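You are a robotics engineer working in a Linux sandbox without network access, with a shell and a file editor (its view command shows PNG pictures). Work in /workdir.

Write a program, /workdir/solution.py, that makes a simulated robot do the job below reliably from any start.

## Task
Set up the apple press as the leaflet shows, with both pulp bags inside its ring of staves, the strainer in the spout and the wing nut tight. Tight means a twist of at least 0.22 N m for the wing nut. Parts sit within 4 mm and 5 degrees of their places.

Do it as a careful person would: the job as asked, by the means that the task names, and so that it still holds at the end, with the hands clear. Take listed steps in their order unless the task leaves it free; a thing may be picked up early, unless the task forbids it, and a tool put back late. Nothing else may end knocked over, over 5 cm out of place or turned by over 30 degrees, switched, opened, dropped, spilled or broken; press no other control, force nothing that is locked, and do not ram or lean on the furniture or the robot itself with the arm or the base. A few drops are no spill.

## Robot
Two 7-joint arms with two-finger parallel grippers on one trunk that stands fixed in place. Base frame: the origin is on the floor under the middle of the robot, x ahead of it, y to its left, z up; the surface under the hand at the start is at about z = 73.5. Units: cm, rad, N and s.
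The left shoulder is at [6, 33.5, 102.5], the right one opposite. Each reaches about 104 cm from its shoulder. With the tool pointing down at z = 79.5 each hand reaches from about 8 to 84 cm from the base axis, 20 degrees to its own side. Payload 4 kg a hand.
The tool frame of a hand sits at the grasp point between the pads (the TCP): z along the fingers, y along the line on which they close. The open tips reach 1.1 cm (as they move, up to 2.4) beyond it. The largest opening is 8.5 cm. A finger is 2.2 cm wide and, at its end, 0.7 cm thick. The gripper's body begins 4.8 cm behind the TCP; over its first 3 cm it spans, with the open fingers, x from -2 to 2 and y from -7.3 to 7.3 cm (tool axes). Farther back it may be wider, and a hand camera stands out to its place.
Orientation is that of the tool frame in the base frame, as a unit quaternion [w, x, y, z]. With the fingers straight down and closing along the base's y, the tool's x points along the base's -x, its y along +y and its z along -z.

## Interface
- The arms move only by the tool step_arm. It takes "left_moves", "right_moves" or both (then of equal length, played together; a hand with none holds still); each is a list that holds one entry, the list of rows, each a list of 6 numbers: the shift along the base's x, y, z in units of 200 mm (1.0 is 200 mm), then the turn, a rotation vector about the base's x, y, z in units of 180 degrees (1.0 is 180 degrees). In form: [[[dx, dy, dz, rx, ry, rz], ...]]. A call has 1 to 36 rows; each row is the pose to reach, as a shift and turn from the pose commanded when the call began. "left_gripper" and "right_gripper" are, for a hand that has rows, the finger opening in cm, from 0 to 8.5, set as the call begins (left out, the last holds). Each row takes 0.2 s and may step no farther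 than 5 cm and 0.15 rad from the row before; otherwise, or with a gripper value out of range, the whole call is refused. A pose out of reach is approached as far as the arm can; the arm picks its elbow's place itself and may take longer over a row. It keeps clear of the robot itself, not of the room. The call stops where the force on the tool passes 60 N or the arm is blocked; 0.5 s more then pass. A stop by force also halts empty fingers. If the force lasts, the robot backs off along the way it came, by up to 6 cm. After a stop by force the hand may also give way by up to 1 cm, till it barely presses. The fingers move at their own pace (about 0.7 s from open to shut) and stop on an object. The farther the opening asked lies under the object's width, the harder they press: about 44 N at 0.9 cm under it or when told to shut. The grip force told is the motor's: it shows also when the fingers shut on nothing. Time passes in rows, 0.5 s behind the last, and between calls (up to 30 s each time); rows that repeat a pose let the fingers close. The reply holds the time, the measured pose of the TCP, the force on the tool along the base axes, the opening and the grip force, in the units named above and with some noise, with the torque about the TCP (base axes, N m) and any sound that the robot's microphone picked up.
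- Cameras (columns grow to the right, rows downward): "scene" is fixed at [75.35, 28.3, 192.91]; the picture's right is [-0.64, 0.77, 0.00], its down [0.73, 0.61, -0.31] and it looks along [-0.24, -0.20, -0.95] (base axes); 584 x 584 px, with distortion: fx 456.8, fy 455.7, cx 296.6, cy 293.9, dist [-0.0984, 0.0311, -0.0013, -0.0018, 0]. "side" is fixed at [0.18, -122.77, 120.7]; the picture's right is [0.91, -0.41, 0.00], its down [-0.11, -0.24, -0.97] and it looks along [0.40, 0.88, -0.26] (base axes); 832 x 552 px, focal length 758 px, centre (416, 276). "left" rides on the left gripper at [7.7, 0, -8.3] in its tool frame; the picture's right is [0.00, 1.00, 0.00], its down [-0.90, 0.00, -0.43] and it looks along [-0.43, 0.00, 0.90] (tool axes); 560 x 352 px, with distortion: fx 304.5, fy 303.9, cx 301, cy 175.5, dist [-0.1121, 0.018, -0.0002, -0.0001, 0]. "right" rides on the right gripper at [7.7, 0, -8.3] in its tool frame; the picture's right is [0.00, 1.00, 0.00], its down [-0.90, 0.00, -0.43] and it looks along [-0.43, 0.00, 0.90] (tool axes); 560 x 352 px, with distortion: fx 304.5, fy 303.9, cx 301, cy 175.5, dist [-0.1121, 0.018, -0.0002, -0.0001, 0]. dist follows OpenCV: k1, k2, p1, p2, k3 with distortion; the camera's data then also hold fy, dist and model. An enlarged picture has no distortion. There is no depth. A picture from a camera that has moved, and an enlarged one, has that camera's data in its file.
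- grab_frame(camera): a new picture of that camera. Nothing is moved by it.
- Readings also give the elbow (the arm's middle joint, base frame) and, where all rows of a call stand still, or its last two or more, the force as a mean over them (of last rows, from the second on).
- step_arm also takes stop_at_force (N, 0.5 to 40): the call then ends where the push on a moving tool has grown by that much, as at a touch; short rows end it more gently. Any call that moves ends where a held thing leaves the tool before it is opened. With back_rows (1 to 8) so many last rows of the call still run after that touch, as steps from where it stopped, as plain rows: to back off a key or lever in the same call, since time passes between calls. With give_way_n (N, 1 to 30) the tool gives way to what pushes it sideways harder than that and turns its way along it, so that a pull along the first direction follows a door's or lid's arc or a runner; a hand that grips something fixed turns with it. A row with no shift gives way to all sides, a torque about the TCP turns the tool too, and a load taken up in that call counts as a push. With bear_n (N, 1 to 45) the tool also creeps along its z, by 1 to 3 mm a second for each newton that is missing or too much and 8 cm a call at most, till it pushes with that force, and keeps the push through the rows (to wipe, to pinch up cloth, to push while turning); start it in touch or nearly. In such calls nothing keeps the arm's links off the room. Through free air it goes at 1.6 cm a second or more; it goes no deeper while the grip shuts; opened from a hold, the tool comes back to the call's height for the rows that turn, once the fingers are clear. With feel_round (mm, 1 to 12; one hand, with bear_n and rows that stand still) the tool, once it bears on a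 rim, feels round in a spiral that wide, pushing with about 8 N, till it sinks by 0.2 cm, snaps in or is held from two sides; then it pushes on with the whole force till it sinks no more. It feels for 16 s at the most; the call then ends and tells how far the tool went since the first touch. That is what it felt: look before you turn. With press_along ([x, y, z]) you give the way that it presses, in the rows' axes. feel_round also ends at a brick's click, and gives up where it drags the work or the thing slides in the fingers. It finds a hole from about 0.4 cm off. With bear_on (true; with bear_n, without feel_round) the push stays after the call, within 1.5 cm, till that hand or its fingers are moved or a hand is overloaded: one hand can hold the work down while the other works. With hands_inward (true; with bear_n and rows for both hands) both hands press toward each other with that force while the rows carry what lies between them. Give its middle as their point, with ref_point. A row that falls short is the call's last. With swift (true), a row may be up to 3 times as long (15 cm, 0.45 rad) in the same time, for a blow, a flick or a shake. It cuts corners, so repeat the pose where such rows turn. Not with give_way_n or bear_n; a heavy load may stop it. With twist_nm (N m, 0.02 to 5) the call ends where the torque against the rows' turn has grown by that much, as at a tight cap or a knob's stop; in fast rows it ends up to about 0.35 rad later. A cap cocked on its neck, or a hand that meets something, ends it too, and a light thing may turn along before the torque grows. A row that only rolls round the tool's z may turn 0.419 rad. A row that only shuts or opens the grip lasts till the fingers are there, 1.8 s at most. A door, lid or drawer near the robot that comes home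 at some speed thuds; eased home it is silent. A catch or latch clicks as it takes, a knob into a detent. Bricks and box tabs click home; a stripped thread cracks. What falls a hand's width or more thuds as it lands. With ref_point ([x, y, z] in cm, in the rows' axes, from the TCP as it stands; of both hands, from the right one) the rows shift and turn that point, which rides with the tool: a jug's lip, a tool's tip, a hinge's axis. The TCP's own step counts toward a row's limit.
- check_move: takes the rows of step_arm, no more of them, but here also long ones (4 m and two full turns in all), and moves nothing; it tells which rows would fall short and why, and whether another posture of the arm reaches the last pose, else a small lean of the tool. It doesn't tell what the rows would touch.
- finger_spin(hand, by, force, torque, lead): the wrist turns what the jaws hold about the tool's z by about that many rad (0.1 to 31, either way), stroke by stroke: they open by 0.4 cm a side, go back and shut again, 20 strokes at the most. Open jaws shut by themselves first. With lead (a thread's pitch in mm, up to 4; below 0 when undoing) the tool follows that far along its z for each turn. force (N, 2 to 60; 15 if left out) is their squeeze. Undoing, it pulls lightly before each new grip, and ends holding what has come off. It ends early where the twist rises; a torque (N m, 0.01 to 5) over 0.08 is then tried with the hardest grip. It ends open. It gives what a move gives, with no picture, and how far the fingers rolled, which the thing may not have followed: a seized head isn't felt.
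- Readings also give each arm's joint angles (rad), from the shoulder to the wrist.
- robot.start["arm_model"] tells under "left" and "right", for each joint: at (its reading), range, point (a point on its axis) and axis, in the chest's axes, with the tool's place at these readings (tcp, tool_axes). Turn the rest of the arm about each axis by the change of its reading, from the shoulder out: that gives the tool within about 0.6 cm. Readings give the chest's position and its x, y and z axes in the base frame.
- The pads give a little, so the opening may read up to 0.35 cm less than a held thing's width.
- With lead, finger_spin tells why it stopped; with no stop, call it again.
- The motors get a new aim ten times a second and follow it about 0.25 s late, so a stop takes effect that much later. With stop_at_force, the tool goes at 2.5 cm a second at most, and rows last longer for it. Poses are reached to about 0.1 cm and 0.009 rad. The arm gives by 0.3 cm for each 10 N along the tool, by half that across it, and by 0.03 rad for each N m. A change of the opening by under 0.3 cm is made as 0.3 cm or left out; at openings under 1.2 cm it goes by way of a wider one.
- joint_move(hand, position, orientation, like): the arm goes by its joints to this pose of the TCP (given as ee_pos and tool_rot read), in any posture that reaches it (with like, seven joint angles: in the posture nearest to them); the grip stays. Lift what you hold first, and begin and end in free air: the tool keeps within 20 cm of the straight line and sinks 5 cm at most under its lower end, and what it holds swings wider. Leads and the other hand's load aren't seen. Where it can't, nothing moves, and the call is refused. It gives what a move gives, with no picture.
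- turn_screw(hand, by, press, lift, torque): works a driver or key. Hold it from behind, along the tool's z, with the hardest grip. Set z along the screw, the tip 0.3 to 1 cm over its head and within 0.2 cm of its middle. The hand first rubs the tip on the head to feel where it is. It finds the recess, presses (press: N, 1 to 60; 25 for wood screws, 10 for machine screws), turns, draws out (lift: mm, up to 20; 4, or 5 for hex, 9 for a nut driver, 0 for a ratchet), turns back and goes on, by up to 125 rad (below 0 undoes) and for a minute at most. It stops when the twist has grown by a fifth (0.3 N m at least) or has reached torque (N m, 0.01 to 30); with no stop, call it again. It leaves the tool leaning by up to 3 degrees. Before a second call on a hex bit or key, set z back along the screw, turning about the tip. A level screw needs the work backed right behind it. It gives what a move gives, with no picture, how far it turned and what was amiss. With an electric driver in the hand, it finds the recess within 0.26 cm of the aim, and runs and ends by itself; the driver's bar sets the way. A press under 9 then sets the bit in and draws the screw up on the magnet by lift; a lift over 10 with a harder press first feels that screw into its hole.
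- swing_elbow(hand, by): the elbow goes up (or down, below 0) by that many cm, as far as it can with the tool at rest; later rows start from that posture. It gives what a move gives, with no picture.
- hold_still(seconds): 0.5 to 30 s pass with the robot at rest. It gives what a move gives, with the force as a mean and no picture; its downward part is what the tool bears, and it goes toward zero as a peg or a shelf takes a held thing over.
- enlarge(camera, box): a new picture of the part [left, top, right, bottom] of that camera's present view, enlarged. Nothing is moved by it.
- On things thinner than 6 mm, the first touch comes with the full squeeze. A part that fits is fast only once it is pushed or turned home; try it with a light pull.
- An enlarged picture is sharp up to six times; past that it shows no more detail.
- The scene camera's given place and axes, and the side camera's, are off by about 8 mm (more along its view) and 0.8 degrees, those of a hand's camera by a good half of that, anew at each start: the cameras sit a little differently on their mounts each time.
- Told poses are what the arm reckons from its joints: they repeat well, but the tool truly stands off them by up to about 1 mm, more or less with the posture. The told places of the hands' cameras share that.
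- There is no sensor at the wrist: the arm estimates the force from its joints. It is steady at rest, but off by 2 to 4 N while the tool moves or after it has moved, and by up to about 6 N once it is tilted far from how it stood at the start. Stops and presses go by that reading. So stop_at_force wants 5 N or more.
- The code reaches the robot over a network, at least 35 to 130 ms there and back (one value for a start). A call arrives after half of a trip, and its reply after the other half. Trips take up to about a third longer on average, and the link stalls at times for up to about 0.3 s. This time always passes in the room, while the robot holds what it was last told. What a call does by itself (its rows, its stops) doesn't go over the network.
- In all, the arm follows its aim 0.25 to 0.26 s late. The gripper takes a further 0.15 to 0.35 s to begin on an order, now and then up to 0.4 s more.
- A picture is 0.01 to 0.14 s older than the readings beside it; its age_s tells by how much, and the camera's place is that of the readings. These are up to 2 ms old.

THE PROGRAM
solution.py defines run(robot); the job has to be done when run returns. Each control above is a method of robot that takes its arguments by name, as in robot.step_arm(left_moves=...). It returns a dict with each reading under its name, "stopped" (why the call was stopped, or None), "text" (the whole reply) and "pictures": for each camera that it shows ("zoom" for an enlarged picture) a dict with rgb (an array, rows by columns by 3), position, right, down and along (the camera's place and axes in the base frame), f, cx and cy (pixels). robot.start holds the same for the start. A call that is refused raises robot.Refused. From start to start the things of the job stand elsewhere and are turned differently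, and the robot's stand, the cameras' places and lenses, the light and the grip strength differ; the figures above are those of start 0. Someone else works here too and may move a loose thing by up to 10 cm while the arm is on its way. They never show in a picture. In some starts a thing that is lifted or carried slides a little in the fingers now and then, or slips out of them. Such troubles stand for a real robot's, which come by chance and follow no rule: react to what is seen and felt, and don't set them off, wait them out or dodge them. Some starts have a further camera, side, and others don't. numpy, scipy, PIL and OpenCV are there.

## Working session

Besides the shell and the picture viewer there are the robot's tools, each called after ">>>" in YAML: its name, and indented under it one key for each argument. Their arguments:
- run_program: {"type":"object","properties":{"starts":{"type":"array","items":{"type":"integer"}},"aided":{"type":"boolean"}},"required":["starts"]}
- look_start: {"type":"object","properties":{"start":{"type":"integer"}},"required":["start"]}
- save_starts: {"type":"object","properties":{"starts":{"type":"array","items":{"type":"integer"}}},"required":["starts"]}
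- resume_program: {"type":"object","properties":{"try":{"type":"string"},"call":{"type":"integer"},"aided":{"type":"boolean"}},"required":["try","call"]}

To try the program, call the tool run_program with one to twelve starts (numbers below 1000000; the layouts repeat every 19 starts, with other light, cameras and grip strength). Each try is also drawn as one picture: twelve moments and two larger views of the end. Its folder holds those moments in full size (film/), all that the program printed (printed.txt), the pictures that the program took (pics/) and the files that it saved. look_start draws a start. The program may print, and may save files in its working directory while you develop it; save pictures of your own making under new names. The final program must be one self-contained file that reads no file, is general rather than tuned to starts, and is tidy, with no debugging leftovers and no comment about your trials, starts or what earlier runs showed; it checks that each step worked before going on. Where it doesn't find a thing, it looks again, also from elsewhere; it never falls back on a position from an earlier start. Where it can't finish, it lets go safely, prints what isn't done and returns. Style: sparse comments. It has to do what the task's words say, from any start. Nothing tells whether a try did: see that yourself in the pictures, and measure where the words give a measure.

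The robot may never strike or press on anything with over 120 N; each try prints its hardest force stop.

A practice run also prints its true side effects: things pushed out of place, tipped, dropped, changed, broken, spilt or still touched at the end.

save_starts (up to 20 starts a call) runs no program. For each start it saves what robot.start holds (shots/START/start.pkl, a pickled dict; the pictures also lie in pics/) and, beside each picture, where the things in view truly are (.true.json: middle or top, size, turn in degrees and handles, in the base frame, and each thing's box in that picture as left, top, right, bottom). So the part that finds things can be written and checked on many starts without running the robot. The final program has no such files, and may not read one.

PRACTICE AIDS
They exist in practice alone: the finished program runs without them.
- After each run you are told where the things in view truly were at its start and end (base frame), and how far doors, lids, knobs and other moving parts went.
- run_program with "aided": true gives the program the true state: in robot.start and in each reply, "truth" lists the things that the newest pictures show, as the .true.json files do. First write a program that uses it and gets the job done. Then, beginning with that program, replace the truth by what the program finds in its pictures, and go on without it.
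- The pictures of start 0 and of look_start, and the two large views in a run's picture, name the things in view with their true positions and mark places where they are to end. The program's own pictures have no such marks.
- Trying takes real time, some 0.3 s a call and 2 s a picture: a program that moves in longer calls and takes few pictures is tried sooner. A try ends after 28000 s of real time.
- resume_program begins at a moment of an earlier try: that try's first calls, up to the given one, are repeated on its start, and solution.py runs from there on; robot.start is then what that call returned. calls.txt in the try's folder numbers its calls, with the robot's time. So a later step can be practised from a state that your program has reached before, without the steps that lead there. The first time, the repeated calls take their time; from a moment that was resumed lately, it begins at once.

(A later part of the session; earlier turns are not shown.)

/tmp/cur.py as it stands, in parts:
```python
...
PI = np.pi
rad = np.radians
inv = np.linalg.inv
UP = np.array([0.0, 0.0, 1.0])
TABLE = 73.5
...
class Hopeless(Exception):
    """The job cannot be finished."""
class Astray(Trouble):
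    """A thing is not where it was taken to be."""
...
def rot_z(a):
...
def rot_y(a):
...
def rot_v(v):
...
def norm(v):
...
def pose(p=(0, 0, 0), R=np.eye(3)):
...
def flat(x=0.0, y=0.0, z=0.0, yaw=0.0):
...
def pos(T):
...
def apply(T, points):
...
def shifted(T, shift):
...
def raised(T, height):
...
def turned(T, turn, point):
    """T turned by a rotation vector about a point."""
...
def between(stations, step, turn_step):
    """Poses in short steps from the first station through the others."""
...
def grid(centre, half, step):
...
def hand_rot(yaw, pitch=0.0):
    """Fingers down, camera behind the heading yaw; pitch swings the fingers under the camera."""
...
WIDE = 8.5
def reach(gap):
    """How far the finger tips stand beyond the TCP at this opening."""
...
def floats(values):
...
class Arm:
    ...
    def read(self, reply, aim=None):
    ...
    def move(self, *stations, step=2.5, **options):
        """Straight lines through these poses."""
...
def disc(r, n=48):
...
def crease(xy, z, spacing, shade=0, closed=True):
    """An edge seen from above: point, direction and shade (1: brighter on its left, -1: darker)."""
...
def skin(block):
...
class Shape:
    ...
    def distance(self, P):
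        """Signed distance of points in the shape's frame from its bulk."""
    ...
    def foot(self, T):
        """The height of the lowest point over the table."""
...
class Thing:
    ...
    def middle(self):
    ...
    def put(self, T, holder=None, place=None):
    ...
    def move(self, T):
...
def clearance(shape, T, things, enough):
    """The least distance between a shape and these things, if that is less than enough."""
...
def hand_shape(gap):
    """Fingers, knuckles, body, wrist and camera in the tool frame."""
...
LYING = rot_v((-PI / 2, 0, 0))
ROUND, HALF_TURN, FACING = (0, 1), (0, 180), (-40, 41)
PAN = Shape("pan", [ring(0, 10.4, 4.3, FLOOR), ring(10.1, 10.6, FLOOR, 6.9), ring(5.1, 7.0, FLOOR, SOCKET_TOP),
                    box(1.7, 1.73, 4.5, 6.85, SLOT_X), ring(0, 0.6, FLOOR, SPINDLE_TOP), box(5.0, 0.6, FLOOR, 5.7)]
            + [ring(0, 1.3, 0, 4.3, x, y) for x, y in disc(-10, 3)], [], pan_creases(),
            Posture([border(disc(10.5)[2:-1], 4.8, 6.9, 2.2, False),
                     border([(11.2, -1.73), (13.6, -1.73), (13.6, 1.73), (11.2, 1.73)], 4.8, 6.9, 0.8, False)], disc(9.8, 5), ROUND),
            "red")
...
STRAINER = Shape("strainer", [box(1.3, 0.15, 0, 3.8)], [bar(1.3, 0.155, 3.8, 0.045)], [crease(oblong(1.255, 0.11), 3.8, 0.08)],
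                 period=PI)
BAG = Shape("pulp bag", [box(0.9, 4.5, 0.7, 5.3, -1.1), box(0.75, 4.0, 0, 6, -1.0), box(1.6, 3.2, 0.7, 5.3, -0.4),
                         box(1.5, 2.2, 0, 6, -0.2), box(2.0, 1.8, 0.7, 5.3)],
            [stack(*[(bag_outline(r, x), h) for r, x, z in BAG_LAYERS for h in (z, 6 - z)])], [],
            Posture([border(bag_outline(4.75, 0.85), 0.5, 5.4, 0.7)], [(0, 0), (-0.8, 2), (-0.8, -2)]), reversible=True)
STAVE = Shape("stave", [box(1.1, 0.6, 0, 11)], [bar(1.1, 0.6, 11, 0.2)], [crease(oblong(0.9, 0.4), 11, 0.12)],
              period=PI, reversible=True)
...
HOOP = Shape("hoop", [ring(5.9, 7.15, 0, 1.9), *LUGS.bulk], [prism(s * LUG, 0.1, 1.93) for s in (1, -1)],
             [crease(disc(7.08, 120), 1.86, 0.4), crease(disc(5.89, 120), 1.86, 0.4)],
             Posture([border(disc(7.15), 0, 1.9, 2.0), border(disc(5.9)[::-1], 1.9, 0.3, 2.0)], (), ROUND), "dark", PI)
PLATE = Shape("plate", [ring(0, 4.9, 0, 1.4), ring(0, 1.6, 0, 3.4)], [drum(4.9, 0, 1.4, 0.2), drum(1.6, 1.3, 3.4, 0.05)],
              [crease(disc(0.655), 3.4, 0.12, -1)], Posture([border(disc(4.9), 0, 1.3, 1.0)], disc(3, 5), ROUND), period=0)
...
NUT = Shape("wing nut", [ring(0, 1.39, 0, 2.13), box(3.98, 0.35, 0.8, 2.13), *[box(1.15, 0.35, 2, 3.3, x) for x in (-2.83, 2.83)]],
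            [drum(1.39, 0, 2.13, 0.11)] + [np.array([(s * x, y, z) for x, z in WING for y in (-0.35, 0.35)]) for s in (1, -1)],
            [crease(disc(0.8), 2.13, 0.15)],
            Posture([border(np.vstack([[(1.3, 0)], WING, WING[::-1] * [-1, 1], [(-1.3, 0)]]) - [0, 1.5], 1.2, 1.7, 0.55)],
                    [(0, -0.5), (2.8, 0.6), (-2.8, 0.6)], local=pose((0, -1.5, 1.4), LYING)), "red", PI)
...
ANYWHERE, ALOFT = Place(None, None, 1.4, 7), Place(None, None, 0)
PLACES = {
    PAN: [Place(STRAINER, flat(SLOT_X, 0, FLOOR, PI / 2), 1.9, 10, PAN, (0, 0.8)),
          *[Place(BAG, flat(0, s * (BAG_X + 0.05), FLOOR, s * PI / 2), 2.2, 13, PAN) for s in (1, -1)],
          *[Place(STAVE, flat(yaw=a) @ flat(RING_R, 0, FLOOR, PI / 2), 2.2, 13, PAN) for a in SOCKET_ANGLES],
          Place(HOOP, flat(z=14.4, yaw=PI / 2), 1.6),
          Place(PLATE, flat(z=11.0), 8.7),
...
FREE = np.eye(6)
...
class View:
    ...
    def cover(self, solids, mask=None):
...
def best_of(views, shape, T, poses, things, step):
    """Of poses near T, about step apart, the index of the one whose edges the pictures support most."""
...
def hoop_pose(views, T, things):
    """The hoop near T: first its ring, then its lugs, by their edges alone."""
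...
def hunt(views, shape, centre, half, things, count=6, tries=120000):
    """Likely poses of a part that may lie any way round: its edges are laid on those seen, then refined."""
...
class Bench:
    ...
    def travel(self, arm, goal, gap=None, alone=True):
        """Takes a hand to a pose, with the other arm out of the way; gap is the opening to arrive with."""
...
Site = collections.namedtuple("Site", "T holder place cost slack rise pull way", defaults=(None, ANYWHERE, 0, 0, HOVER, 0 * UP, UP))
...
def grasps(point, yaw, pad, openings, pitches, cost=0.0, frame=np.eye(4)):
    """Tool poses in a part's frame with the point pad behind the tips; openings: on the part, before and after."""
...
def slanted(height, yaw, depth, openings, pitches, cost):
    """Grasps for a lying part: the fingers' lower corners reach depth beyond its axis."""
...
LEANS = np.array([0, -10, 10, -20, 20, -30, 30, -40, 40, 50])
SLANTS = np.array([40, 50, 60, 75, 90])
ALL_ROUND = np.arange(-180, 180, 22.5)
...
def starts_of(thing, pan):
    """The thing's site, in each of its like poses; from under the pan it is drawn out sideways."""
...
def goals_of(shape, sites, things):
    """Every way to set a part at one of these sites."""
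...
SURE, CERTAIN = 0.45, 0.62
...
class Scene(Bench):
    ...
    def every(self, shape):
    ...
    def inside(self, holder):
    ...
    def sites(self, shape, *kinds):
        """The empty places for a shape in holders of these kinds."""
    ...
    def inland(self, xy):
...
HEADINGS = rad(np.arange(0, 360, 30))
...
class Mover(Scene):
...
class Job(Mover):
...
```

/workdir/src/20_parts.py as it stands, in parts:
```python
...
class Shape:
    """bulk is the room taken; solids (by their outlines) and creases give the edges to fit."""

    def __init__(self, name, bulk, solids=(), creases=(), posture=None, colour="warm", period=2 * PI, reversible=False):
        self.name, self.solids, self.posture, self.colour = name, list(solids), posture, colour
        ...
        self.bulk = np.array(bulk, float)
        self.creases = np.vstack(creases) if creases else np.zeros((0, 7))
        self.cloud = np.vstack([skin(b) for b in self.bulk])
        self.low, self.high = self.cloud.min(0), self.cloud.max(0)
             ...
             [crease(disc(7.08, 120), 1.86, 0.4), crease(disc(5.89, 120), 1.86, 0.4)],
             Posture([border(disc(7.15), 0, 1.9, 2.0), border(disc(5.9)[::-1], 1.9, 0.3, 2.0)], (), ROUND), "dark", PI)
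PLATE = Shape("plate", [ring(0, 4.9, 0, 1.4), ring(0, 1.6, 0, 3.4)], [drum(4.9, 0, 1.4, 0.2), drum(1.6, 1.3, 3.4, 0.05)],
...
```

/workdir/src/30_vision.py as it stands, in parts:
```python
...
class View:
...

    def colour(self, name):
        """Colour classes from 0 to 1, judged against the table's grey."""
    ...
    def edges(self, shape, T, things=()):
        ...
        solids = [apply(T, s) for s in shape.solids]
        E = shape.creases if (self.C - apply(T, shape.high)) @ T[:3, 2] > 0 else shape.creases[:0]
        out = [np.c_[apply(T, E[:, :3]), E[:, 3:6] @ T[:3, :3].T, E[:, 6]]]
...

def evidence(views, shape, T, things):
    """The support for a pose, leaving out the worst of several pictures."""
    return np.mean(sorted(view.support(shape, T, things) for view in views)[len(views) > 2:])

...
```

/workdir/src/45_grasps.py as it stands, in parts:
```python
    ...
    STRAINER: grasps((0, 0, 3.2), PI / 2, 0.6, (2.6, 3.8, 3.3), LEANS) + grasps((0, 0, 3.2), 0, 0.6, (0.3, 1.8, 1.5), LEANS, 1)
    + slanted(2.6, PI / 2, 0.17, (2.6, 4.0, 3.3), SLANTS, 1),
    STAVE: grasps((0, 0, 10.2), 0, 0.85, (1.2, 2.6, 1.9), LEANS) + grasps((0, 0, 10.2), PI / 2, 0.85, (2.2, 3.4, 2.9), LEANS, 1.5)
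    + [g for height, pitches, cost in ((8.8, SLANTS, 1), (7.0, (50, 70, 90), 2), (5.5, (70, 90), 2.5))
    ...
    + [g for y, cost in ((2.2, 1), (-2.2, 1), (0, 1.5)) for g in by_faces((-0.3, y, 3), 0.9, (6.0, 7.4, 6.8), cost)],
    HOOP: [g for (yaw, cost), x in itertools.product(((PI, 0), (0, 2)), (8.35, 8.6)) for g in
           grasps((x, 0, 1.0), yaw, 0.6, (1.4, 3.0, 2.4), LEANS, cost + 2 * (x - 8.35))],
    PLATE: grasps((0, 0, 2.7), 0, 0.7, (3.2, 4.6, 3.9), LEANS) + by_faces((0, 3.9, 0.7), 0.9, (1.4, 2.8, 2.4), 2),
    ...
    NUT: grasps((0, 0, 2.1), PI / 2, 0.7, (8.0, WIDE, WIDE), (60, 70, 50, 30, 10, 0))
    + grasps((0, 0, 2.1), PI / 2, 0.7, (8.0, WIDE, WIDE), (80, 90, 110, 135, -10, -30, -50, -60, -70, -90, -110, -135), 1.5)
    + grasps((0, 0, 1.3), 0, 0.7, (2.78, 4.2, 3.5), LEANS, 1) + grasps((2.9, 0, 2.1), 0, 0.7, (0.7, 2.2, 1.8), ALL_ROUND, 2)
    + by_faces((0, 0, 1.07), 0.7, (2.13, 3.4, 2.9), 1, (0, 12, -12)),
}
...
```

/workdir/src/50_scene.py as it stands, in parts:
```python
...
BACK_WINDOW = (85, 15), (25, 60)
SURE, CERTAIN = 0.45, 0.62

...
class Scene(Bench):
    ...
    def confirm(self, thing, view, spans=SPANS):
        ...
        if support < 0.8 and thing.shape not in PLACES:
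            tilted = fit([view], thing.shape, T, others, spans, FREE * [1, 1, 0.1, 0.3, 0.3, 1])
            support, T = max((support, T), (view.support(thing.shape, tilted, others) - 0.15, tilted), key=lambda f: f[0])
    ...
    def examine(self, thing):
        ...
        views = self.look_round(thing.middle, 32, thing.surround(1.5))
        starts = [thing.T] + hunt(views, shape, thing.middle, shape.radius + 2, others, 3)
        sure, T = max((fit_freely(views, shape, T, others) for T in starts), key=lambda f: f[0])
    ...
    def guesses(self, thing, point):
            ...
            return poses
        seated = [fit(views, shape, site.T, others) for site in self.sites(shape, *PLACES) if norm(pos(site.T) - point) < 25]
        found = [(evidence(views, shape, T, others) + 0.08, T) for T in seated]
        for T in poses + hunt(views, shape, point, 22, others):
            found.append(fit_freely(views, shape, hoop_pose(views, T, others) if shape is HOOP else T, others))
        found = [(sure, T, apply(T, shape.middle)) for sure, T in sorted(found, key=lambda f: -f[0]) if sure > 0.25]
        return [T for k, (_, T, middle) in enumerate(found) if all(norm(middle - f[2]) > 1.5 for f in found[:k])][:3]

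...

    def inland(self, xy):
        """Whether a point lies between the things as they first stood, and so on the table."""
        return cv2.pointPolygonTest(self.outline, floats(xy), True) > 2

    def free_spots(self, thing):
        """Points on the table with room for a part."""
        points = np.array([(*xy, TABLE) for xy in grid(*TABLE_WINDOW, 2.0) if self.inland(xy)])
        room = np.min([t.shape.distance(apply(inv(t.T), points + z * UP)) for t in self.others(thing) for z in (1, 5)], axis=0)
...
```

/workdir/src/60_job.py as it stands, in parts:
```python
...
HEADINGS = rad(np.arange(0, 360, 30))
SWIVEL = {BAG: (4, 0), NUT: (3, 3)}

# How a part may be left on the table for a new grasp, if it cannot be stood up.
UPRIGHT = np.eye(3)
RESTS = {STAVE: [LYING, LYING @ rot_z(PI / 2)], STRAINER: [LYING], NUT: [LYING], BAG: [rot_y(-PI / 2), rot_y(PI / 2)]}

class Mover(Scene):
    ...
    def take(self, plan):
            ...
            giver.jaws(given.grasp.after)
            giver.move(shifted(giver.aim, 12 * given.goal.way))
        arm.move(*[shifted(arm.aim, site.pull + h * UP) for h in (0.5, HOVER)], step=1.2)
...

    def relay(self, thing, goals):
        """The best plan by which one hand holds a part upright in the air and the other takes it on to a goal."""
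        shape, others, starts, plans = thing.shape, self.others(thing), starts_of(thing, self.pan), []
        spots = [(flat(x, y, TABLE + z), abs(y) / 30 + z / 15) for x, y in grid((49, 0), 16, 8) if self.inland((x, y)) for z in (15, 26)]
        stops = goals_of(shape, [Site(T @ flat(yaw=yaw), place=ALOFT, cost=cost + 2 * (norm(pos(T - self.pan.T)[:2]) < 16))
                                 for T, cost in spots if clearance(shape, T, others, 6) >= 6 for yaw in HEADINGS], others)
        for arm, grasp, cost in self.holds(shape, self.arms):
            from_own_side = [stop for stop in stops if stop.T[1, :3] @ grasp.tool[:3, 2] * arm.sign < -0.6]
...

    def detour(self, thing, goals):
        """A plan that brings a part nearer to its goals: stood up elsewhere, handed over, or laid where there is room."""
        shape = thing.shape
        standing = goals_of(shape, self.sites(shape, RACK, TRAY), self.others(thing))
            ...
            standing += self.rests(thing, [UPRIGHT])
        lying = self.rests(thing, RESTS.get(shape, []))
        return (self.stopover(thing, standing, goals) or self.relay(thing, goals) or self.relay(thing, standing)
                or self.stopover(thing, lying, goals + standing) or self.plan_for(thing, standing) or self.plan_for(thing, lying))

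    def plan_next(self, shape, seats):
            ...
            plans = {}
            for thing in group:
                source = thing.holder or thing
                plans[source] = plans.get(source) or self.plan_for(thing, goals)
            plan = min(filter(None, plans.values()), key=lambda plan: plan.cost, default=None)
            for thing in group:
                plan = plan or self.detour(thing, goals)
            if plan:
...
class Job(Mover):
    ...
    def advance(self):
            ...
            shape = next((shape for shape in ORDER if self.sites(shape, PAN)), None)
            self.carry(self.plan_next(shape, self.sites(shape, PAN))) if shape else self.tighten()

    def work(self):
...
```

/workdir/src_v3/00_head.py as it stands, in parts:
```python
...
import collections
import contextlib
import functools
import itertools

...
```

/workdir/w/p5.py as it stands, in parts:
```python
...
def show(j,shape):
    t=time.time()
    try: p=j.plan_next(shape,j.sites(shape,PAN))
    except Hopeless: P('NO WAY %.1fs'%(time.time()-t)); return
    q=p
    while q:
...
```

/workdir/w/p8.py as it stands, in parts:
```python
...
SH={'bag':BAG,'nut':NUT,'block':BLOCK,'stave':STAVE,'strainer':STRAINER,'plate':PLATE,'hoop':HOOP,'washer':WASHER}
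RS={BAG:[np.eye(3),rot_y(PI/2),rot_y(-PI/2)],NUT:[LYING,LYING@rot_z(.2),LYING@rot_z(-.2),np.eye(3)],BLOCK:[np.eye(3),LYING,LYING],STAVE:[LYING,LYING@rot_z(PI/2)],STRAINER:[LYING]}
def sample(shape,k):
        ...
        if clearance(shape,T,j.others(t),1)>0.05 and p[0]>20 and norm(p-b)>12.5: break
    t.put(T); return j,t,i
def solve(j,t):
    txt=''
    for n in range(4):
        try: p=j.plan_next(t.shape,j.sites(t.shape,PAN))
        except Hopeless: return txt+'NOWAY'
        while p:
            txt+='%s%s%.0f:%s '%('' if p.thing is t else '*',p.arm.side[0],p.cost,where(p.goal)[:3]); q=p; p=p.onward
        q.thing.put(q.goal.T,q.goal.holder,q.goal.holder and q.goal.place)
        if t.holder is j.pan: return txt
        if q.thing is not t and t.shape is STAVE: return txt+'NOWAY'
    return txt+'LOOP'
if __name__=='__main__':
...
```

View /workdir/w/a.png

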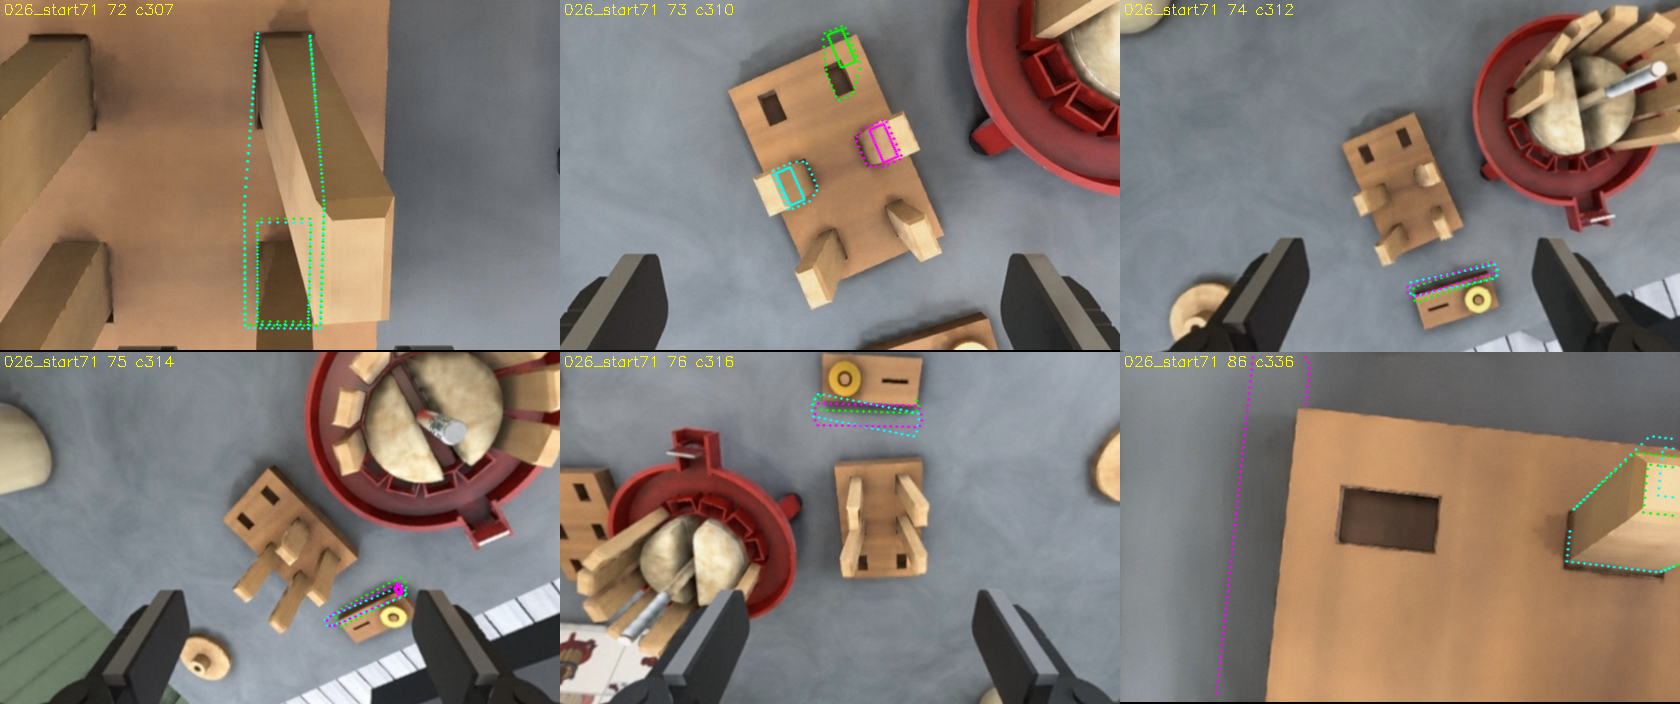

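```bash
cd /workdir; rm -rf src_v4; cp -r src src_v4; cd w; cat > /tmp/e.py <<'E'
from ed import sub
sub(0,"import contextlib\n","import contextlib\nimport copy\n")
# hoop from below
sub(20,'''    """bulk is the room taken; solids (by their outlines) and creases give the edges to fit."""

    def __init__(self, name, bulk, solids=(), creases=(), posture=None, colour="warm", period=2 * PI, reversible=False):''',
'''    """bulk is the room taken; solids (by their outlines) and creases on top and under it give the edges to fit."""

    def __init__(self, name, bulk, solids=(), creases=(), posture=None, colour="warm", period=2 * PI, reversible=False, under=()):''')
sub(20,"        self.creases = np.vstack(creases) if creases else np.zeros((0, 7))\n","        self.creases, self.under = [np.vstack([np.zeros((0, 7)), *edges]) for edges in (creases, under)]\n")
sub(20,'''(), ROUND), "dark", PI)''','''(), ROUND), "dark", PI,
             under=[crease(disc(7.08, 120), 0.04, 0.4), crease(disc(5.89, 120), 1.7, 0.4)])''')
sub(30,"@ T[:3, 2] > 0 else shape.creases[:0]","@ T[:3, 2] > 0 else shape.under")
sub(30,'''    def colour(self, name):''','''    def without(self, things):
        """This picture with those things masked."""
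        view, mask = copy.copy(self), self.blocked.copy()
        self.cover([apply(t.T, skin(block)) for t in things for block in t.shape.bulk], mask)
        view.blocked = cv2.dilate(mask, np.ones((7, 7), np.uint8))
        return view

    def colour(self, name):''')
sub(30,'''def evidence(views, shape, T, things):
    """The support for a pose, leaving out the worst of several pictures."""
''','''def fit_leaning(views, shape, T, things):
    """The pose near T of a part that may lean on its foot."""
    poses = [turned(T, (*turn, 0), pos(T)) for turn in grid((0, 0), rad(7.7), rad(0.7))]
    return fit(views, shape, poses[best_of(views, shape, T, poses, things, 0.14)], things, freedom=FREE * [1, 1, 0.1, 0.3, 0.3, 1])


def evidence(views, shape, T, things):
    """The support for a pose, leaving out the worst of several pictures; none where a like part is known to be."""
    if any(t.shape is shape and shape.distance(apply(inv(t.T) @ T, shape.middle)) < 0 for t in things):
        return 0.0
''')
sub(50,"SURE, CERTAIN = 0.45, 0.62","SURE, CERTAIN = 0.45, 0.75")
sub(50,"tilted = fit([view], thing.shape, T, others, spans, FREE * [1, 1, 0.1, 0.3, 0.3, 1])","tilted = fit_leaning([view], thing.shape, T, others)")
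sub(50,"starts = [thing.T] + hunt(views, shape, thing.middle, shape.radius + 2, others, 3)","starts = [thing.T, thing.T @ shape.flip] + hunt(views, shape, thing.middle, shape.radius + 2, others, 3)")
sub(50,'''        seated = [fit(views, shape, site.T, others) for site in self.sites(shape, *PLACES) if norm(pos(site.T) - point) < 25]
        found = [(evidence(views, shape, T, others) + 0.08, T) for T in seated]
        for T in poses + hunt(views, shape, point, 22, others):
            found.append(fit_freely(views, shape, hoop_pose(views, T, others) if shape is HOOP else T, others))
''','''        seated = [fit_leaning(views, shape, site.T, others) for site in self.sites(shape, *PLACES) if norm(pos(site.T) - point) < 25]
        found = [(evidence(views, shape, T, others) + 0.08, T) for T in seated]
        for T in poses + hunt(views, shape, point, 22, others):
            found.append(fit_freely(views, shape, hoop_pose(views, T, others) if shape is HOOP else T, others))
        for T in hunt([view.without(others) for view in views], shape, point, 22, others, 2):
            sure, T = fit_freely(views, shape, T, others)
            found.append((sure + 0.2, T))
''')
sub(50,"for f in found[:k])][:3]","for f in found[:k])][:4]")
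sub(50,'''    def inland(self, xy):
        """Whether a point lies between the things as they first stood, and so on the table."""
        return cv2.pointPolygonTest(self.outline, floats(xy), True) > 2
''','''    def inland(self, point):
        """How far a point lies inside the outline of the things as they first stood, and so on the table."""
        return cv2.pointPolygonTest(self.outline, floats(point[:2]), True)
''')
sub(50,"if self.inland(xy)])","if self.inland(xy) > 2])")
# grasps
sub(45,'''    + slanted(2.6, PI / 2, 0.17, (2.6, 4.0, 3.3), SLANTS, 1),
''','''    + [g for height, cost in ((2.6, 1), (1.1, 2)) for yaw, openings in ((PI / 2, (2.6, 4.0, 3.3)), (0, (0.3, 1.8, 1.5)))
       for g in slanted(height, yaw, 0.17, openings, SLANTS, cost)],
''')
sub(45,'''    HOOP: [g for (yaw, cost), x in itertools.product(((PI, 0), (0, 2)), (8.35, 8.6)) for g in
           grasps((x, 0, 1.0), yaw, 0.6, (1.4, 3.0, 2.4), LEANS, cost + 2 * (x - 8.35))],''',
'''    HOOP: [g for (yaw, cost), x, frame in itertools.product(((PI, 0), (0, 2)), (8.35, 8.6), (np.eye(4), HOOP.flip)) for g in
           grasps((x, 0, 1.0), yaw, 0.6, (1.4, 3.0, 2.4), LEANS, cost + 2 * (x - 8.35), frame)],''')
sub(45,'''(80, 90, 110, 135, -10, -30, -50, -60, -70, -90, -110, -135), 1.5)
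    + grasps((0, 0, 1.3), 0, 0.7, (2.78, 4.2, 3.5), LEANS, 1) + grasps((2.9, 0, 2.1), 0, 0.7, (0.7, 2.2, 1.8), ALL_ROUND, 2)
''','''(80, 90, 110, -10, -30, -50, -60, -70, -90, -110), 1.5)
    + grasps((0, 0, 1.7), PI / 2, 0.7, (8.0, WIDE, WIDE), (135, 160, 180, -160, -135), 1.5)
    + grasps((0, 0, 1.3), 0, 0.7, (2.78, 4.2, 3.5), LEANS, 1) + grasps((2.9, 0, 2.1), 0, 0.7, (0.7, 2.2, 1.8), ALL_ROUND, 2)
    + grasps((3.3, 0, 2.6), 0, 0.45, (0.7, 1.6, 1.5), LEANS, 3.5)
''')
# job
sub(60,'''            giver.move(shifted(giver.aim, 12 * given.goal.way))''','''            giver.move(giver.aim @ flat(z=-12))''')
sub(60,'''    def relay(self, thing, goals):
        """The best plan by which one hand holds a part upright in the air and the other takes it on to a goal."""
        shape, others, starts, plans = thing.shape, self.others(thing), starts_of(thing, self.pan), []
        spots = [(flat(x, y, TABLE + z), abs(y) / 30 + z / 15) for x, y in grid((49, 0), 16, 8) if self.inland((x, y)) for z in (15, 26)]
        stops = goals_of(shape, [Site(T @ flat(yaw=yaw), place=ALOFT, cost=cost + 2 * (norm(pos(T - self.pan.T)[:2]) < 16))
                                 for T, cost in spots if clearance(shape, T, others, 6) >= 6 for yaw in HEADINGS], others)
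''','''    def relay(self, thing, goals, turn=UPRIGHT):
        """The best plan by which one hand holds a part in the air, turned so, and the other takes it on to a goal."""
        shape, others, starts, plans = thing.shape, self.others(thing), starts_of(thing, self.pan), []
        spots = [(xy, z, abs(xy[1]) / 30 + z / 15 + 2 * (norm(xy - pos(self.pan.T)[:2]) < 16))
                 for xy in grid((49, 0), 16, 8) if self.inland(xy) > 2 for z in (15, 26)]
        stops = [Site(flat(*xy, TABLE + z, yaw) @ pose(R=turn), place=ALOFT, cost=cost) for xy, z, cost in spots for yaw in HEADINGS]
        stops = goals_of(shape, [stop for stop in stops if clearance(shape, stop.T, others, 6) >= 6], others)
''')
sub(60,'''    def detour(self, thing, goals):
        """A plan that brings a part nearer to its goals: stood up elsewhere, handed over, or laid where there is room."""
''','''    def detours(self, thing, goals):
        """Plans that bring a part nearer to its goals: stood up elsewhere, handed over, or laid where there is room."""
''')
sub(60,'''        lying = self.rests(thing, RESTS.get(shape, []))
        return (self.stopover(thing, standing, goals) or self.relay(thing, goals) or self.relay(thing, standing)
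                or self.stopover(thing, lying, goals + standing) or self.plan_for(thing, standing) or self.plan_for(thing, lying))
''','''        yield self.stopover(thing, standing, goals) or self.relay(thing, goals)
        if not thing.holder:
            lying = self.rests(thing, RESTS.get(shape, []))
            yield from (self.relay(thing, goals, turn) for turn in QUARTER_TURNS)
            yield self.relay(thing, standing) or self.stopover(thing, lying, goals + standing)
            yield self.plan_for(thing, standing) or self.plan_for(thing, lying)
''')
sub(60,'''            for thing in group:
                plan = plan or self.detour(thing, goals)
            if plan:
                return plan
        raise Hopeless("there is no way to bring the %s to its place" % shape.name)
''','''            plan = plan or next((plan for thing in group for plan in self.detours(thing, goals) if plan), None)
            if plan:
                return plan
        return None

    def shoves(self, thing):
        """Strokes of shut fingers that push a part over the table toward more room, the most useful first."""
        shape, others, hand, pushes = thing.shape, self.others(thing), hand_shape(0), []

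        def room(shift):
            return clearance(shape, shifted(thing.T, shift), others, 9)

        touch, level = min(room(0 * UP), 0) - 0.15, min(0.25 * (thing.middle[2] - TABLE) + 0.08, 0.6)
        for way in np.c_[disc(1, 24), np.zeros(24)]:
            free = itertools.takewhile(lambda s: room(s * way) > touch and self.inland(thing.middle + s * way)
                                       > min(self.inland(thing.middle), 0) - 2, range(1, 11))
            pushes += [max([(room(s * way + 3 * UP) - room(3 * UP) + 0.1 * s, s, tuple(way)) for s in free], default=(0,))]
        for _, length, way in sorted((p for p in pushes if p[0] > 0.8), reverse=True):
            way = np.array(way)
            for lean, yaw, arm in itertools.product(PUSH_LEANS, np.arctan2(way[1], way[0]) + rad([90, -90, 0, 180]), self.arms):
                T = pose(thing.middle, rot_v((*lean, 0)) @ hand_rot(yaw)) @ flat(z=-reach(0))
                T = raised(T, level - hand.foot(T))
                while clearance(hand, T, [thing], 0.5) < 0.5:
                    T = shifted(T, -0.25 * way)
                end = shifted(T, (length + 0.5) * way)
                stroke = [T @ flat(z=-8), T, end, shifted(end, -way), shifted(end, -way) @ flat(z=-8)]
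                if (all(arm.solve(P)[1] < 2 for P in stroke) and clearance(hand, stroke[0], [thing], 0.5) >= 0.5
                        and all(clearance(hand, P, others, 0.3) >= 0.3 for P in between(stroke, 1.5, 1))):
                    yield arm, stroke, length * way

    def shove(self, shape):
        """Frees a stray part that no hand can take where it lies."""
        for thing in self.inside(None):
            if thing.shape is shape and shape.foot(thing.T) < 0.4:
                for arm, stroke, shift in self.shoves(thing):
                    self.travel(arm, stroke[0], 0.01)
                    arm.move(*stroke[1:3], stop_at_force=10)
                    arm.move(*[shifted(P, pos(arm.T - stroke[2])) for P in stroke[3:]])
                    thing.move(shifted(thing.T, shift))
                    raise Astray(thing, "had to be pushed free")
        raise Hopeless("there is no way to bring the %s to its place" % shape.name)
''')
sub(60,'''            self.carry(self.plan_next(shape, self.sites(shape, PAN))) if shape else self.tighten()
''','''            plan = shape and self.plan_next(shape, self.sites(shape, PAN))
            if plan:
                self.carry(plan)
            elif shape:
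                self.shove(shape)
            else:
                self.tighten()
''')
sub(60,"if self.inland((x, y))","XX") if 0 else 0
sub(60,'''SWIVEL = {''','''PUSH_LEANS = np.vstack([(0, 0), disc(rad(20), 8), disc(rad(40), 8)])
SWIVEL = {''')
sub(60,'''# How a part may be left on the table for a new grasp, if it cannot be stood up.
UPRIGHT = np.eye(3)
''','''UPRIGHT, QUARTER_TURNS = np.eye(3), [rot_v((x, y, 0)) for x, y in disc(PI / 2, 4)]

# How a part may be left on the table for a new grasp, if it cannot be stood up.
''')
E
PYTHONPATH=. python /tmp/e.py
python - <<'E'
import re
s=open('p5.py').read()
s=s.replace("""    try: p=j.plan_next(shape,j.sites(shape,PAN))
    except Hopeless: P('NO WAY %.1fs'%(time.time()-t)); return
""","""    p=j.plan_next(shape,j.sites(shape,PAN))
    if not p: P('NO WAY %.1fs'%(time.time()-t)); return
""")
open('p5.py','w').write(s)
s=open('p8.py').read()
s=s.replace("""        try: p=j.plan_next(t.shape,j.sites(t.shape,PAN))
        except Hopeless: return txt+'NOWAY'
""","""        p=j.plan_next(t.shape,j.sites(t.shape,PAN))
        if not p:
            s=next(j.shoves(t),None)
            if not s: return txt+'NOWAY'
            t.put(shifted(t.T,s[2])); txt+='push '; continue
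""").replace("for n in range(4)","for n in range(6)").replace("        if q.thing is not t and t.shape is STAVE: return txt+'NOWAY'\n","")
s=s.replace("LYING@rot_z(-.2),np.eye(3)]","LYING@rot_z(-.2),np.eye(3),rot_y(PI)]").replace("STRAINER:[LYING]}","STRAINER:[LYING,LYING,rot_y(PI/2)],HOOP:[np.eye(3),rot_y(PI)],PLATE:[np.eye(3),rot_y(PI-.55)]}")
s=s.replace("    t.put(T); return j,t,i","""    t.put(T)
    if shape is STAVE:
        for u in j.every(STAVE):
            if u is not t and u.holder is not j.pan: s=j.sites(STAVE,PAN)[rng.integers(len(j.sites(STAVE,PAN)))]; u.put(s.T,j.pan,s.place)
    return j,t,i""")
open('p8.py','w').write(s)
E
python t6.py; (python p8.py 40 nut strainer hoop > /tmp/p8a.txt 2>&1 &) ; timeout 550 python p8.py 40 bag stave plate; cat /tmp/p8a.txt
```

```text
l 51 0.7 1.1 l14 | l 53 0.7 0.3 l9 | l 55 0.7 0.6 l13 | l 56 0.7 1.3 l21 | r 55 0.7 1.8 l13 | r 56 0.7 1.3 l21 | 
wing nut left c4.6 w 0.7 lean 9>30 pan (64.33 16.58 92.88 y-156.2 t0.0) | 0.2s
l 17 8.0 2.5 l26 | l 19 8.0 2.6 l26 | l 31 0.7 2.2 l16 | l 46 0.7 0.2 l6 | r 17 8.0 1.8 l25 | r 18 8.0 1.1 l16 | r 19 8.0 1.6 l25 | r 31 0.7 2.4 l16 | 
wing nut right c10.5 w 8.0 lean 25>70 air (49.00 0.00 88.50 y30.0 t90.0) | wing nut left c4.2 w 2.78 lean 90>20 pan (59.44 16.21 92.88 y73.6 t0.0) | 3.3s
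  bag 7 rest 0 near 9.0 block pan 44 push push push push push push LOOP
  nut 34 rest 0 near 1.7 pan pan 13 NOWAY
nut [('air pan', 28), ('pan', 9), ('push air pan', 2), ('NOWAY', 1)] 120s
  strainer 1 rest 0 near 1.7 tray pan 19 NOWAY
  strainer 11 rest 1 near 0.5 tray pan 25 push NOWAY
  strainer 14 rest 0 near 0.8 wing nut pan 26 NOWAY
  strainer 20 rest 2 near 1.9 pan pan 14 push NOWAY
  strainer 27 rest 0 near 0.5 rack pan 15 NOWAY
  strainer 34 rest 0 near 4.5 pan pan 14 push push push NOWAY
strainer [('pan', 15), ('air pan', 8), ('push pan', 5), ('NOWAY', 3), ('push air pan', 2), ('push tra pan', 2), ('push NOWAY', 2), ('tra pan', 1), ('push push push NOWAY', 1), ('air tra pan', 1)] 161s
  hoop 34 rest 0 near 1.0 leaflet pan 17 push NOWAY
hoop [('air pan', 22), ('pan', 17), ('push NOWAY', 1)] 119s
```

```bash
cd /workdir/w; cat > t7.py <<'E'
from p8 import *
from t6 import picks
for sh,k in ((BAG,7),(NUT,34),(STRAINER,1),(STRAINER,14),(STRAINER,27),(STRAINER,34),(HOOP,34)):
    j,t,i=sample(sh,k); P(sh.name,k,t.middle,'pan',fmt(j.pan.T),'inland %.1f'%j.inland(t.middle),sorted((round(float(clearance(sh,t.T,[o],9)),1),o.shape.name) for o in j.others(t))[:3]); picks(j,t)
E
python t7.py
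```

```text
pulp bag 7 [84.26 47.01 76.5 ] pan (62.00 8.66 73.50 y2.0 t0.0) inland -7.2 [(9.0, 'block'), (9.0, 'hoop'), (9.0, 'leaflet')]

wing nut 34 [75.33  7.01 74.89] pan (62.00 8.66 73.50 y2.0 t0.0) inland 6.7 [(1.7, 'pan'), (2.3, 'strainer'), (4.3, 'stave')]

strainer 1 [47.7  31.01 73.65] pan (51.21 12.53 73.50 y179.2 t0.0) inland 13.8 [(1.7, 'tray'), (2.2, 'rack'), (3.2, 'washer')]

strainer 14 [36.76 -4.74 73.65] pan (62.08 -0.25 73.50 y-172.2 t0.0) inland -3.9 [(0.8, 'wing nut'), (9.0, 'block'), (9.0, 'hoop')]

strainer 27 [51.23 25.   73.65] pan (56.65 10.49 73.50 y176.1 t0.0) inland 11.5 [(0.5, 'rack'), (1.9, 'stave'), (2.4, 'pan')]

strainer 34 [74.51 15.25 73.65] pan (62.00 8.66 73.50 y2.0 t0.0) inland 7.1 [(4.5, 'pan'), (5.9, 'rack'), (7.7, 'stave')]

hoop 34 [78.66  3.29 74.5 ] pan (62.00 8.66 73.50 y2.0 t0.0) inland 3.6 [(1.0, 'leaflet'), (1.8, 'pan'), (3.1, 'strainer')]
```

```bash
cd /workdir/w; cat > t7.py <<'E'
from p8 import *
def dbg(self,thing):
        shape, others, hand, pushes = thing.shape, self.others(thing), hand_shape(0), []
        def room(shift):
            return clearance(shape, shifted(thing.T, shift), others, 9)
        touch, level = min(room(0 * UP), 0) - 0.15, min(0.25 * (thing.middle[2] - TABLE) + 0.08, 0.6)
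        for way in np.c_[disc(1, 24), np.zeros(24)]:
            free = itertools.takewhile(lambda s: room(s * way) > touch and self.inland(thing.middle + s * way)
                                       > min(self.inland(thing.middle), 0) - 2, range(1, 11))
            pushes += [max([(room(s * way + 3 * UP) - room(3 * UP) + 0.1 * s, s, tuple(way)) for s in free], default=(0,))]
        for g, length, way in sorted((p for p in pushes if p[0] > 0.8), reverse=True)[:12]:
            way = np.array(way); why=collections.Counter()
            for lean, yaw, arm in itertools.product(PUSH_LEANS, np.arctan2(way[1], way[0]) + rad([90, -90, 0, 180]), self.arms):
                T = pose(thing.middle, rot_v((*lean, 0)) @ hand_rot(yaw)) @ flat(z=-reach(0))
                T = raised(T, level - hand.foot(T))
                while clearance(hand, T, [thing], 0.5) < 0.5:
                    T = shifted(T, -0.25 * way)
                end = shifted(T, (length + 0.5) * way)
                stroke = [T @ flat(z=-8), T, end, shifted(end, -way), shifted(end, -way) @ flat(z=-8)]
                if not all(arm.solve(P)[1] < 2 for P in stroke): why['ik']+=1; continue
                why[next(('%d %s'%(k>5,o.shape.name) for k,P in enumerate(between(stroke, 1.5, 1)) for o in others if clearance(hand, P, [o], 0.3) < 0.3),'ok')]+=1
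            P_('  %.1f %d %.0f'%(g,length,np.degrees(np.arctan2(way[1],way[0]))),dict(why))
P_=P
for sh,k in ((NUT,34),(STRAINER,1),(STRAINER,14),(STRAINER,27)):
    j,t,i=sample(sh,k); P(sh.name,k,t.middle,[(o.shape.name,fmt(o.T)) for o in j.inside(None) if norm(o.middle-t.middle)<12]); dbg(j,t)
E
python t7.py
```

```text
wing nut 34 [75.33  7.01 74.89] [('wing nut', '(74.93 8.61 74.89 y-165.8 t90.0)')]
  6.7 9 -15 {'ik': 104, '0 pan': 32}
  5.8 7 -30 {'ik': 100, '0 pan': 36}
  5.5 8 -75 {'ik': 94, '0 pan': 42}
  5.4 6 -45 {'ik': 97, '0 pan': 38, '0 stave': 1}
  5.2 10 45 {'ik': 101, '0 pan': 35}
  5.2 9 30 {'ik': 100, '0 pan': 34, '0 stave': 2}
  5.2 8 0 {'ik': 101, '0 pan': 35}
  5.1 9 -90 {'ik': 97, '0 pan': 35, '0 stave': 4}
  5.0 6 -60 {'ik': 93, '0 pan': 40, '0 stave': 2, '0 hoop': 1}
  5.0 8 15 {'ik': 97, '0 pan': 39}
  4.9 10 75 {'ik': 98, '0 stave': 4, '0 pan': 31, '0 hoop': 3}
  4.4 10 60 {'ik': 96, '0 pan': 36, '0 hoop': 1, '0 stave': 3}
strainer 1 [47.7  31.01 73.65] [('tray', '(42.26 31.96 73.50 y80.0 t0.0)'), ('strainer', '(48.30 32.81 73.65 y161.7 t90.0)')]
strainer 14 [36.76 -4.74 73.65] [('strainer', '(34.90 -4.32 73.65 y-102.8 t90.0)'), ('wing nut', '(40.62 -7.78 74.90 y-6.5 t90.0)')]
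  6.0 10 -90 {'1 wing nut': 83, '0 pan': 7, '1 pan': 2, 'ik': 32, '0 wing nut': 8, '0 stave': 1, '0 washer': 1, '0 tray': 2}
  5.1 10 -75 {'1 wing nut': 94, '0 pan': 7, '1 pan': 3, 'ik': 29, '0 wing nut': 3}
  4.9 8 60 {'1 wing nut': 52, '0 wing nut': 53, 'ik': 28, '0 stave': 1, '0 pan': 2}
  4.7 8 90 {'0 wing nut': 101, 'ik': 24, '0 stave': 2, '0 pan': 9}
  4.6 8 75 {'0 wing nut': 103, 'ik': 24, '0 stave': 2, '0 pan': 5, '1 wing nut': 2}
  4.0 7 105 {'0 wing nut': 96, '1 wing nut': 4, 'ik': 25, '0 stave': 4, '0 pan': 7}
  3.8 8 45 {'1 wing nut': 85, '0 wing nut': 16, 'ik': 30, '0 stave': 1, '1 pan': 2, '0 pan': 2}
  2.4 6 -105 {'1 wing nut': 82, '0 pan': 11, 'ik': 24, '0 wing nut': 17, '0 washer': 2}
  2.3 8 30 {'1 wing nut': 96, 'ik': 26, '0 wing nut': 9, '0 stave': 1, '1 pan': 2, '0 pan': 2}
  1.1 9 15 {'1 wing nut': 100, '1 pan': 4, 'ik': 29, '0 wing nut': 2, '0 pan': 1}
strainer 27 [51.23 25.   73.65] [('rack', '(59.76 31.27 73.50 y-168.0 t0.0)'), ('strainer', '(51.67 23.15 73.65 y13.5 t90.0)')]
  5.0 10 -165 {'0 stave': 36, 'ik': 60, '0 rack': 14, '0 pan': 26}
  4.6 10 -150 {'0 stave': 50, 'ik': 60, '0 pan': 18, '0 rack': 8}
  4.3 5 180 {'0 stave': 28, 'ik': 60, '0 pan': 31, '0 rack': 17}
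  4.0 5 165 {'0 rack': 10, 'ik': 57, '0 stave': 34, '0 pan': 35}
  3.7 5 150 {'0 pan': 49, 'ik': 57, '0 stave': 30}
  3.0 5 135 {'0 pan': 58, 'ik': 57, '0 stave': 20, '0 rack': 1}
  2.5 7 120 {'0 pan': 59, 'ik': 57, '0 stave': 20}
  2.3 10 -135 {'0 stave': 56, 'ik': 60, '0 pan': 12, '0 rack': 8}
  1.4 10 105 {'0 pan': 59, 'ik': 59, '0 stave': 18}
  1.2 10 -120 {'0 stave': 55, 'ik': 59, '0 pan': 14, '0 rack': 8}
```

```bash
cd /workdir/w; cat > /tmp/e.py <<'E'
from ed import sub
sub(60,'''            pushes += [max([(room(s * way + 3 * UP) - room(3 * UP) + 0.1 * s, s, tuple(way)) for s in free], default=(0,))]
        for _, length, way in sorted((p for p in pushes if p[0] > 0.8), reverse=True):
            way = np.array(way)
''','''            pushes += [(room(s * way + 3 * UP) - room(3 * UP) + 0.15 * s, s, way) for s in free if s in (2, 4, 7, 10)]
        for _, length, way in sorted((push for push in pushes if push[0] > 0), key=lambda push: -push[0]):
''')
E
PYTHONPATH=. python /tmp/e.py; (timeout 570 python p8.py 40 strainer plate > /tmp/p8a.txt 2>&1 &) ; timeout 570 python p8.py 30 stave; sleep 5; cat /tmp/p8a.txt
```

```text
  stave 28 rest 1 near 1.2 rack pan 13 push NOWAY
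stave [('rac pan', 23), ('push rac pan', 5), ('push NOWAY', 1), ('push push rac pan', 1)] 125s
  strainer 14 rest 0 near 0.8 wing nut pan 26 NOWAY
```

```bash
cd /workdir/w; cat /tmp/p8a.txt; cat blob.py; cat > blobs.py <<'E'
import sys,pickle,base64,glob
out={}
for a in sys.argv[1:]:
    r,m,n=a.split(':'); o=pickle.load(open('/workdir/runs/%s/out.pkl'%r,'rb')); c,st=o['extra']['marks'][m]
    t=float([l for l in open('/workdir/runs/%s/calls.txt'%r) if l.split()[0]==str(c)][0].split()[1])
    out[t]=(base64.b64encode(pickle.dumps((c,st))).decode(),int(n)); print(r,c,t,len([1 for x in st['things'] if x[2]==0]),file=sys.stderr)
print('BLOBS=%r'%out)
E
cat > e14.py <<'E'
def upto(j,n):
    n+=len([t for t in j.inside(j.pan) if t not in j.lost])
    for _ in range(12):
        if len(j.inside(j.pan))>=n and not j.lost: break
        try: j.advance()
        except j.troubles as e:
            print('Trouble:',e)
            if isinstance(e,Astray) and e.thing not in j.lost: j.lost.append(e.thing)
    j.withdraw(); print(len(j.inside(j.pan)),'of',n); side(j.robot,'end',pos(j.pan.T)+11*UP,12,'scene')
def run(robot):
    blob,n=BLOBS[min(BLOBS,key=lambda t:abs(t-robot.start['time_s']))]
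    guarded(lambda: upto(restore(robot,blob),n))
E
grep -h "MARK l" ../runs/026_start70/log.txt ../runs/026_start71/log.txt | tr '\n' ' '
python blobs.py 026_start78:l72:1 026_start77:l118:2 026_start70:l373:1 026_start72:l1057:1 026_start74:l549:1 026_start71:l307:2 > b.py; cat b.py e14.py > drv.py; cd ..; ./build.sh w/drv.py
```

```text
  strainer 14 rest 0 near 0.8 wing nut pan 26 NOWAY
import pickle,sys,base64
d,name=sys.argv[1:3]
o=pickle.load(open('/workdir/runs/%s/out.pkl'%d,'rb')); m=o['extra']['marks']
n,st=m[name]
if len(sys.argv)>3: st['things'][0]=m[sys.argv[3]][1]['things'][0]
print('BLOB=%r'%base64.b64encode(pickle.dumps((n,st))).decode()); print('call',n,file=sys.stderr)
[89] MARK l89 [373] MARK l373 [450] MARK l450 [514] MARK l514 [532] MARK l532 [605] MARK l605 [110] MARK l110 [307] MARK l307 [591] MARK l591 [849] MARK l849 [914] MARK l914 [974] MARK l974 026_start78 72 188.4 0
026_start77 118 301.0 1
026_start70 373 927.3 15
026_start72 1057 3337.2 19
026_start74 549 1443.4 19
026_start71 307 779.7 11
```

>>> resume_program:
  try: "026_start78"
  call: 72

```text
start 78: the program ran to its end; ended at 304 s after 43 calls; force stops 0; side effects: none; picture: runs/027_start78/film.png
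truly, at the start (base frame, cm): apple press pan middle [53.0, 4.7, 83.4], turned -97.0 degrees; beech stave middle [49.4, 26.2, 79.6], turned -1.0 degrees; beech stave middle [54.8, 26.0, 79.6], turned -1.0 degrees; beech stave middle [60.2, 25.9, 79.6], turned -1.0 degrees; beech stave middle [49.3, 21.0, 79.6], turned -1.0 degrees; beech stave middle [54.7, 20.8, 79.6], turned -1.0 degrees; beech stave middle [60.1, 20.7, 79.6], turned -1.0 degrees; beech stave middle [38.8, -12.5, 79.6], turned 2.0 degrees; beech stave middle [44.2, -12.3, 79.6], turned 2.0 degrees; beech stave middle [49.6, -12.2, 79.6], turned 2.0 degrees; beech stave middle [39.0, -17.7, 79.6], turned 2.0 degrees; beech stave middle [44.4, -17.5, 79.6], turned 2.0 degrees; beech stave middle [49.8, -17.4, 79.6], turned 2.0 degrees; apple pulp bag middle [30.9, 35.7, 76.5], turned -60.0 degrees; apple pulp bag middle [44.6, 45.8, 76.5], turned 163.0 degrees; spout strainer middle [41.1, 28.3, 75.8], turned -93.0 degrees
truly, at the end (base frame, cm): apple press pan middle [53.0, 4.7, 83.4], turned -97.0 degrees; beech stave middle [49.4, 26.2, 79.6], turned -1.0 degrees; beech stave middle [54.8, 26.0, 79.6], turned -1.0 degrees; beech stave middle [60.2, 25.9, 79.6], turned -1.0 degrees; beech stave middle [49.3, 21.0, 79.6], turned -1.0 degrees; beech stave middle [54.7, 20.8, 79.6], turned -1.0 degrees; beech stave middle [60.1, 20.7, 79.6], turned -1.0 degrees; beech stave middle [38.8, -12.5, 79.6], turned 2.0 degrees; beech stave middle [44.2, -12.3, 79.6], turned 2.0 degrees; beech stave middle [49.6, -12.2, 79.6], turned 2.0 degrees; beech stave middle [39.0, -17.7, 79.6], turned 2.0 degrees; beech stave middle [44.4, -17.5, 79.6], turned 2.0 degrees; beech stave middle [49.8, -17.4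, 79.6], turned 2.0 degrees; apple pulp bag middle [30.9, 35.7, 76.5], turned -60.0 degrees; apple pulp bag middle [44.6, 45.8, 76.5], turned 163.0 degrees; spout strainer middle [42.3, 6.0, 80.4], turned 83.0 degrees
[113] 1 of 1
```

>>> resume_program:
  try: "026_start77"
  call: 118

```text
start 77: the program ran to its end; ended at 701 s after 134 calls; force stops 0; side effects: none; picture: runs/028_start77/film.png
truly, at the start (base frame, cm): apple press pan middle [55.6, 8.3, 83.4], turned -89.0 degrees; beech stave middle [49.2, 37.0, 79.6], turned -10.0 degrees; beech stave middle [54.5, 36.1, 79.6], turned -10.0 degrees; beech stave middle [59.8, 35.2, 79.6], turned -10.0 degrees; beech stave middle [48.3, 31.9, 79.6], turned -10.0 degrees; beech stave middle [53.6, 31.0, 79.6], turned -10.0 degrees; beech stave middle [59.0, 30.1, 79.6], turned -10.0 degrees; beech stave middle [46.8, -8.7, 79.6], turned -5.0 degrees; beech stave middle [52.2, -9.2, 79.6], turned -5.0 degrees; beech stave middle [57.5, -9.6, 79.6], turned -5.0 degrees; beech stave middle [46.4, -13.9, 79.6], turned -5.0 degrees; beech stave middle [51.7, -14.3, 79.6], turned -5.0 degrees; beech stave middle [57.1, -14.8, 79.6], turned -5.0 degrees; apple pulp bag middle [74.3, 44.7, 76.5], turned 99.0 degrees; apple pulp bag middle [77.5, 31.7, 76.5], turned 54.0 degrees; spout strainer middle [37.0, 34.1, 75.8], turned -78.0 degrees
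truly, at the end (base frame, cm): apple press pan middle [55.6, 8.3, 83.4], turned -89.0 degrees; beech stave middle [49.2, 37.0, 79.6], turned -10.0 degrees; beech stave middle [54.5, 36.1, 79.6], turned -10.0 degrees; beech stave middle [59.8, 35.2, 79.6], turned -10.0 degrees; beech stave middle [48.3, 31.9, 79.6], turned -10.0 degrees; beech stave middle [53.6, 31.0, 79.6], turned -10.0 degrees; beech stave middle [59.0, 30.1, 79.6], turned -10.0 degrees; beech stave middle [46.8, -8.7, 79.6], turned -5.0 degrees; beech stave middle [52.2, -9.2, 79.6], turned -5.0 degrees; beech stave middle [57.5, -9.6, 79.6], turned -5.0 degrees; beech stave middle [46.4, -13.9, 79.6], turned -5.0 degrees; beech stave middle [51.7, -14.3, 79.6], turned -5.0 degrees; beech stave middle [57.1, -14.8, 79.6], turned -5.0 degrees; apple pulp bag middle [56.7, 11.2, 81.5], turned 93.0 degrees; apple pulp bag middle [56.9, 5.5, 81.5], turned -88.0 degrees; spout strainer middle [44.8, 8.2, 80.4], turned 91.0 degrees
[193] Trouble: the pulp bag had to be pushed free
[249] 3 of 3
```

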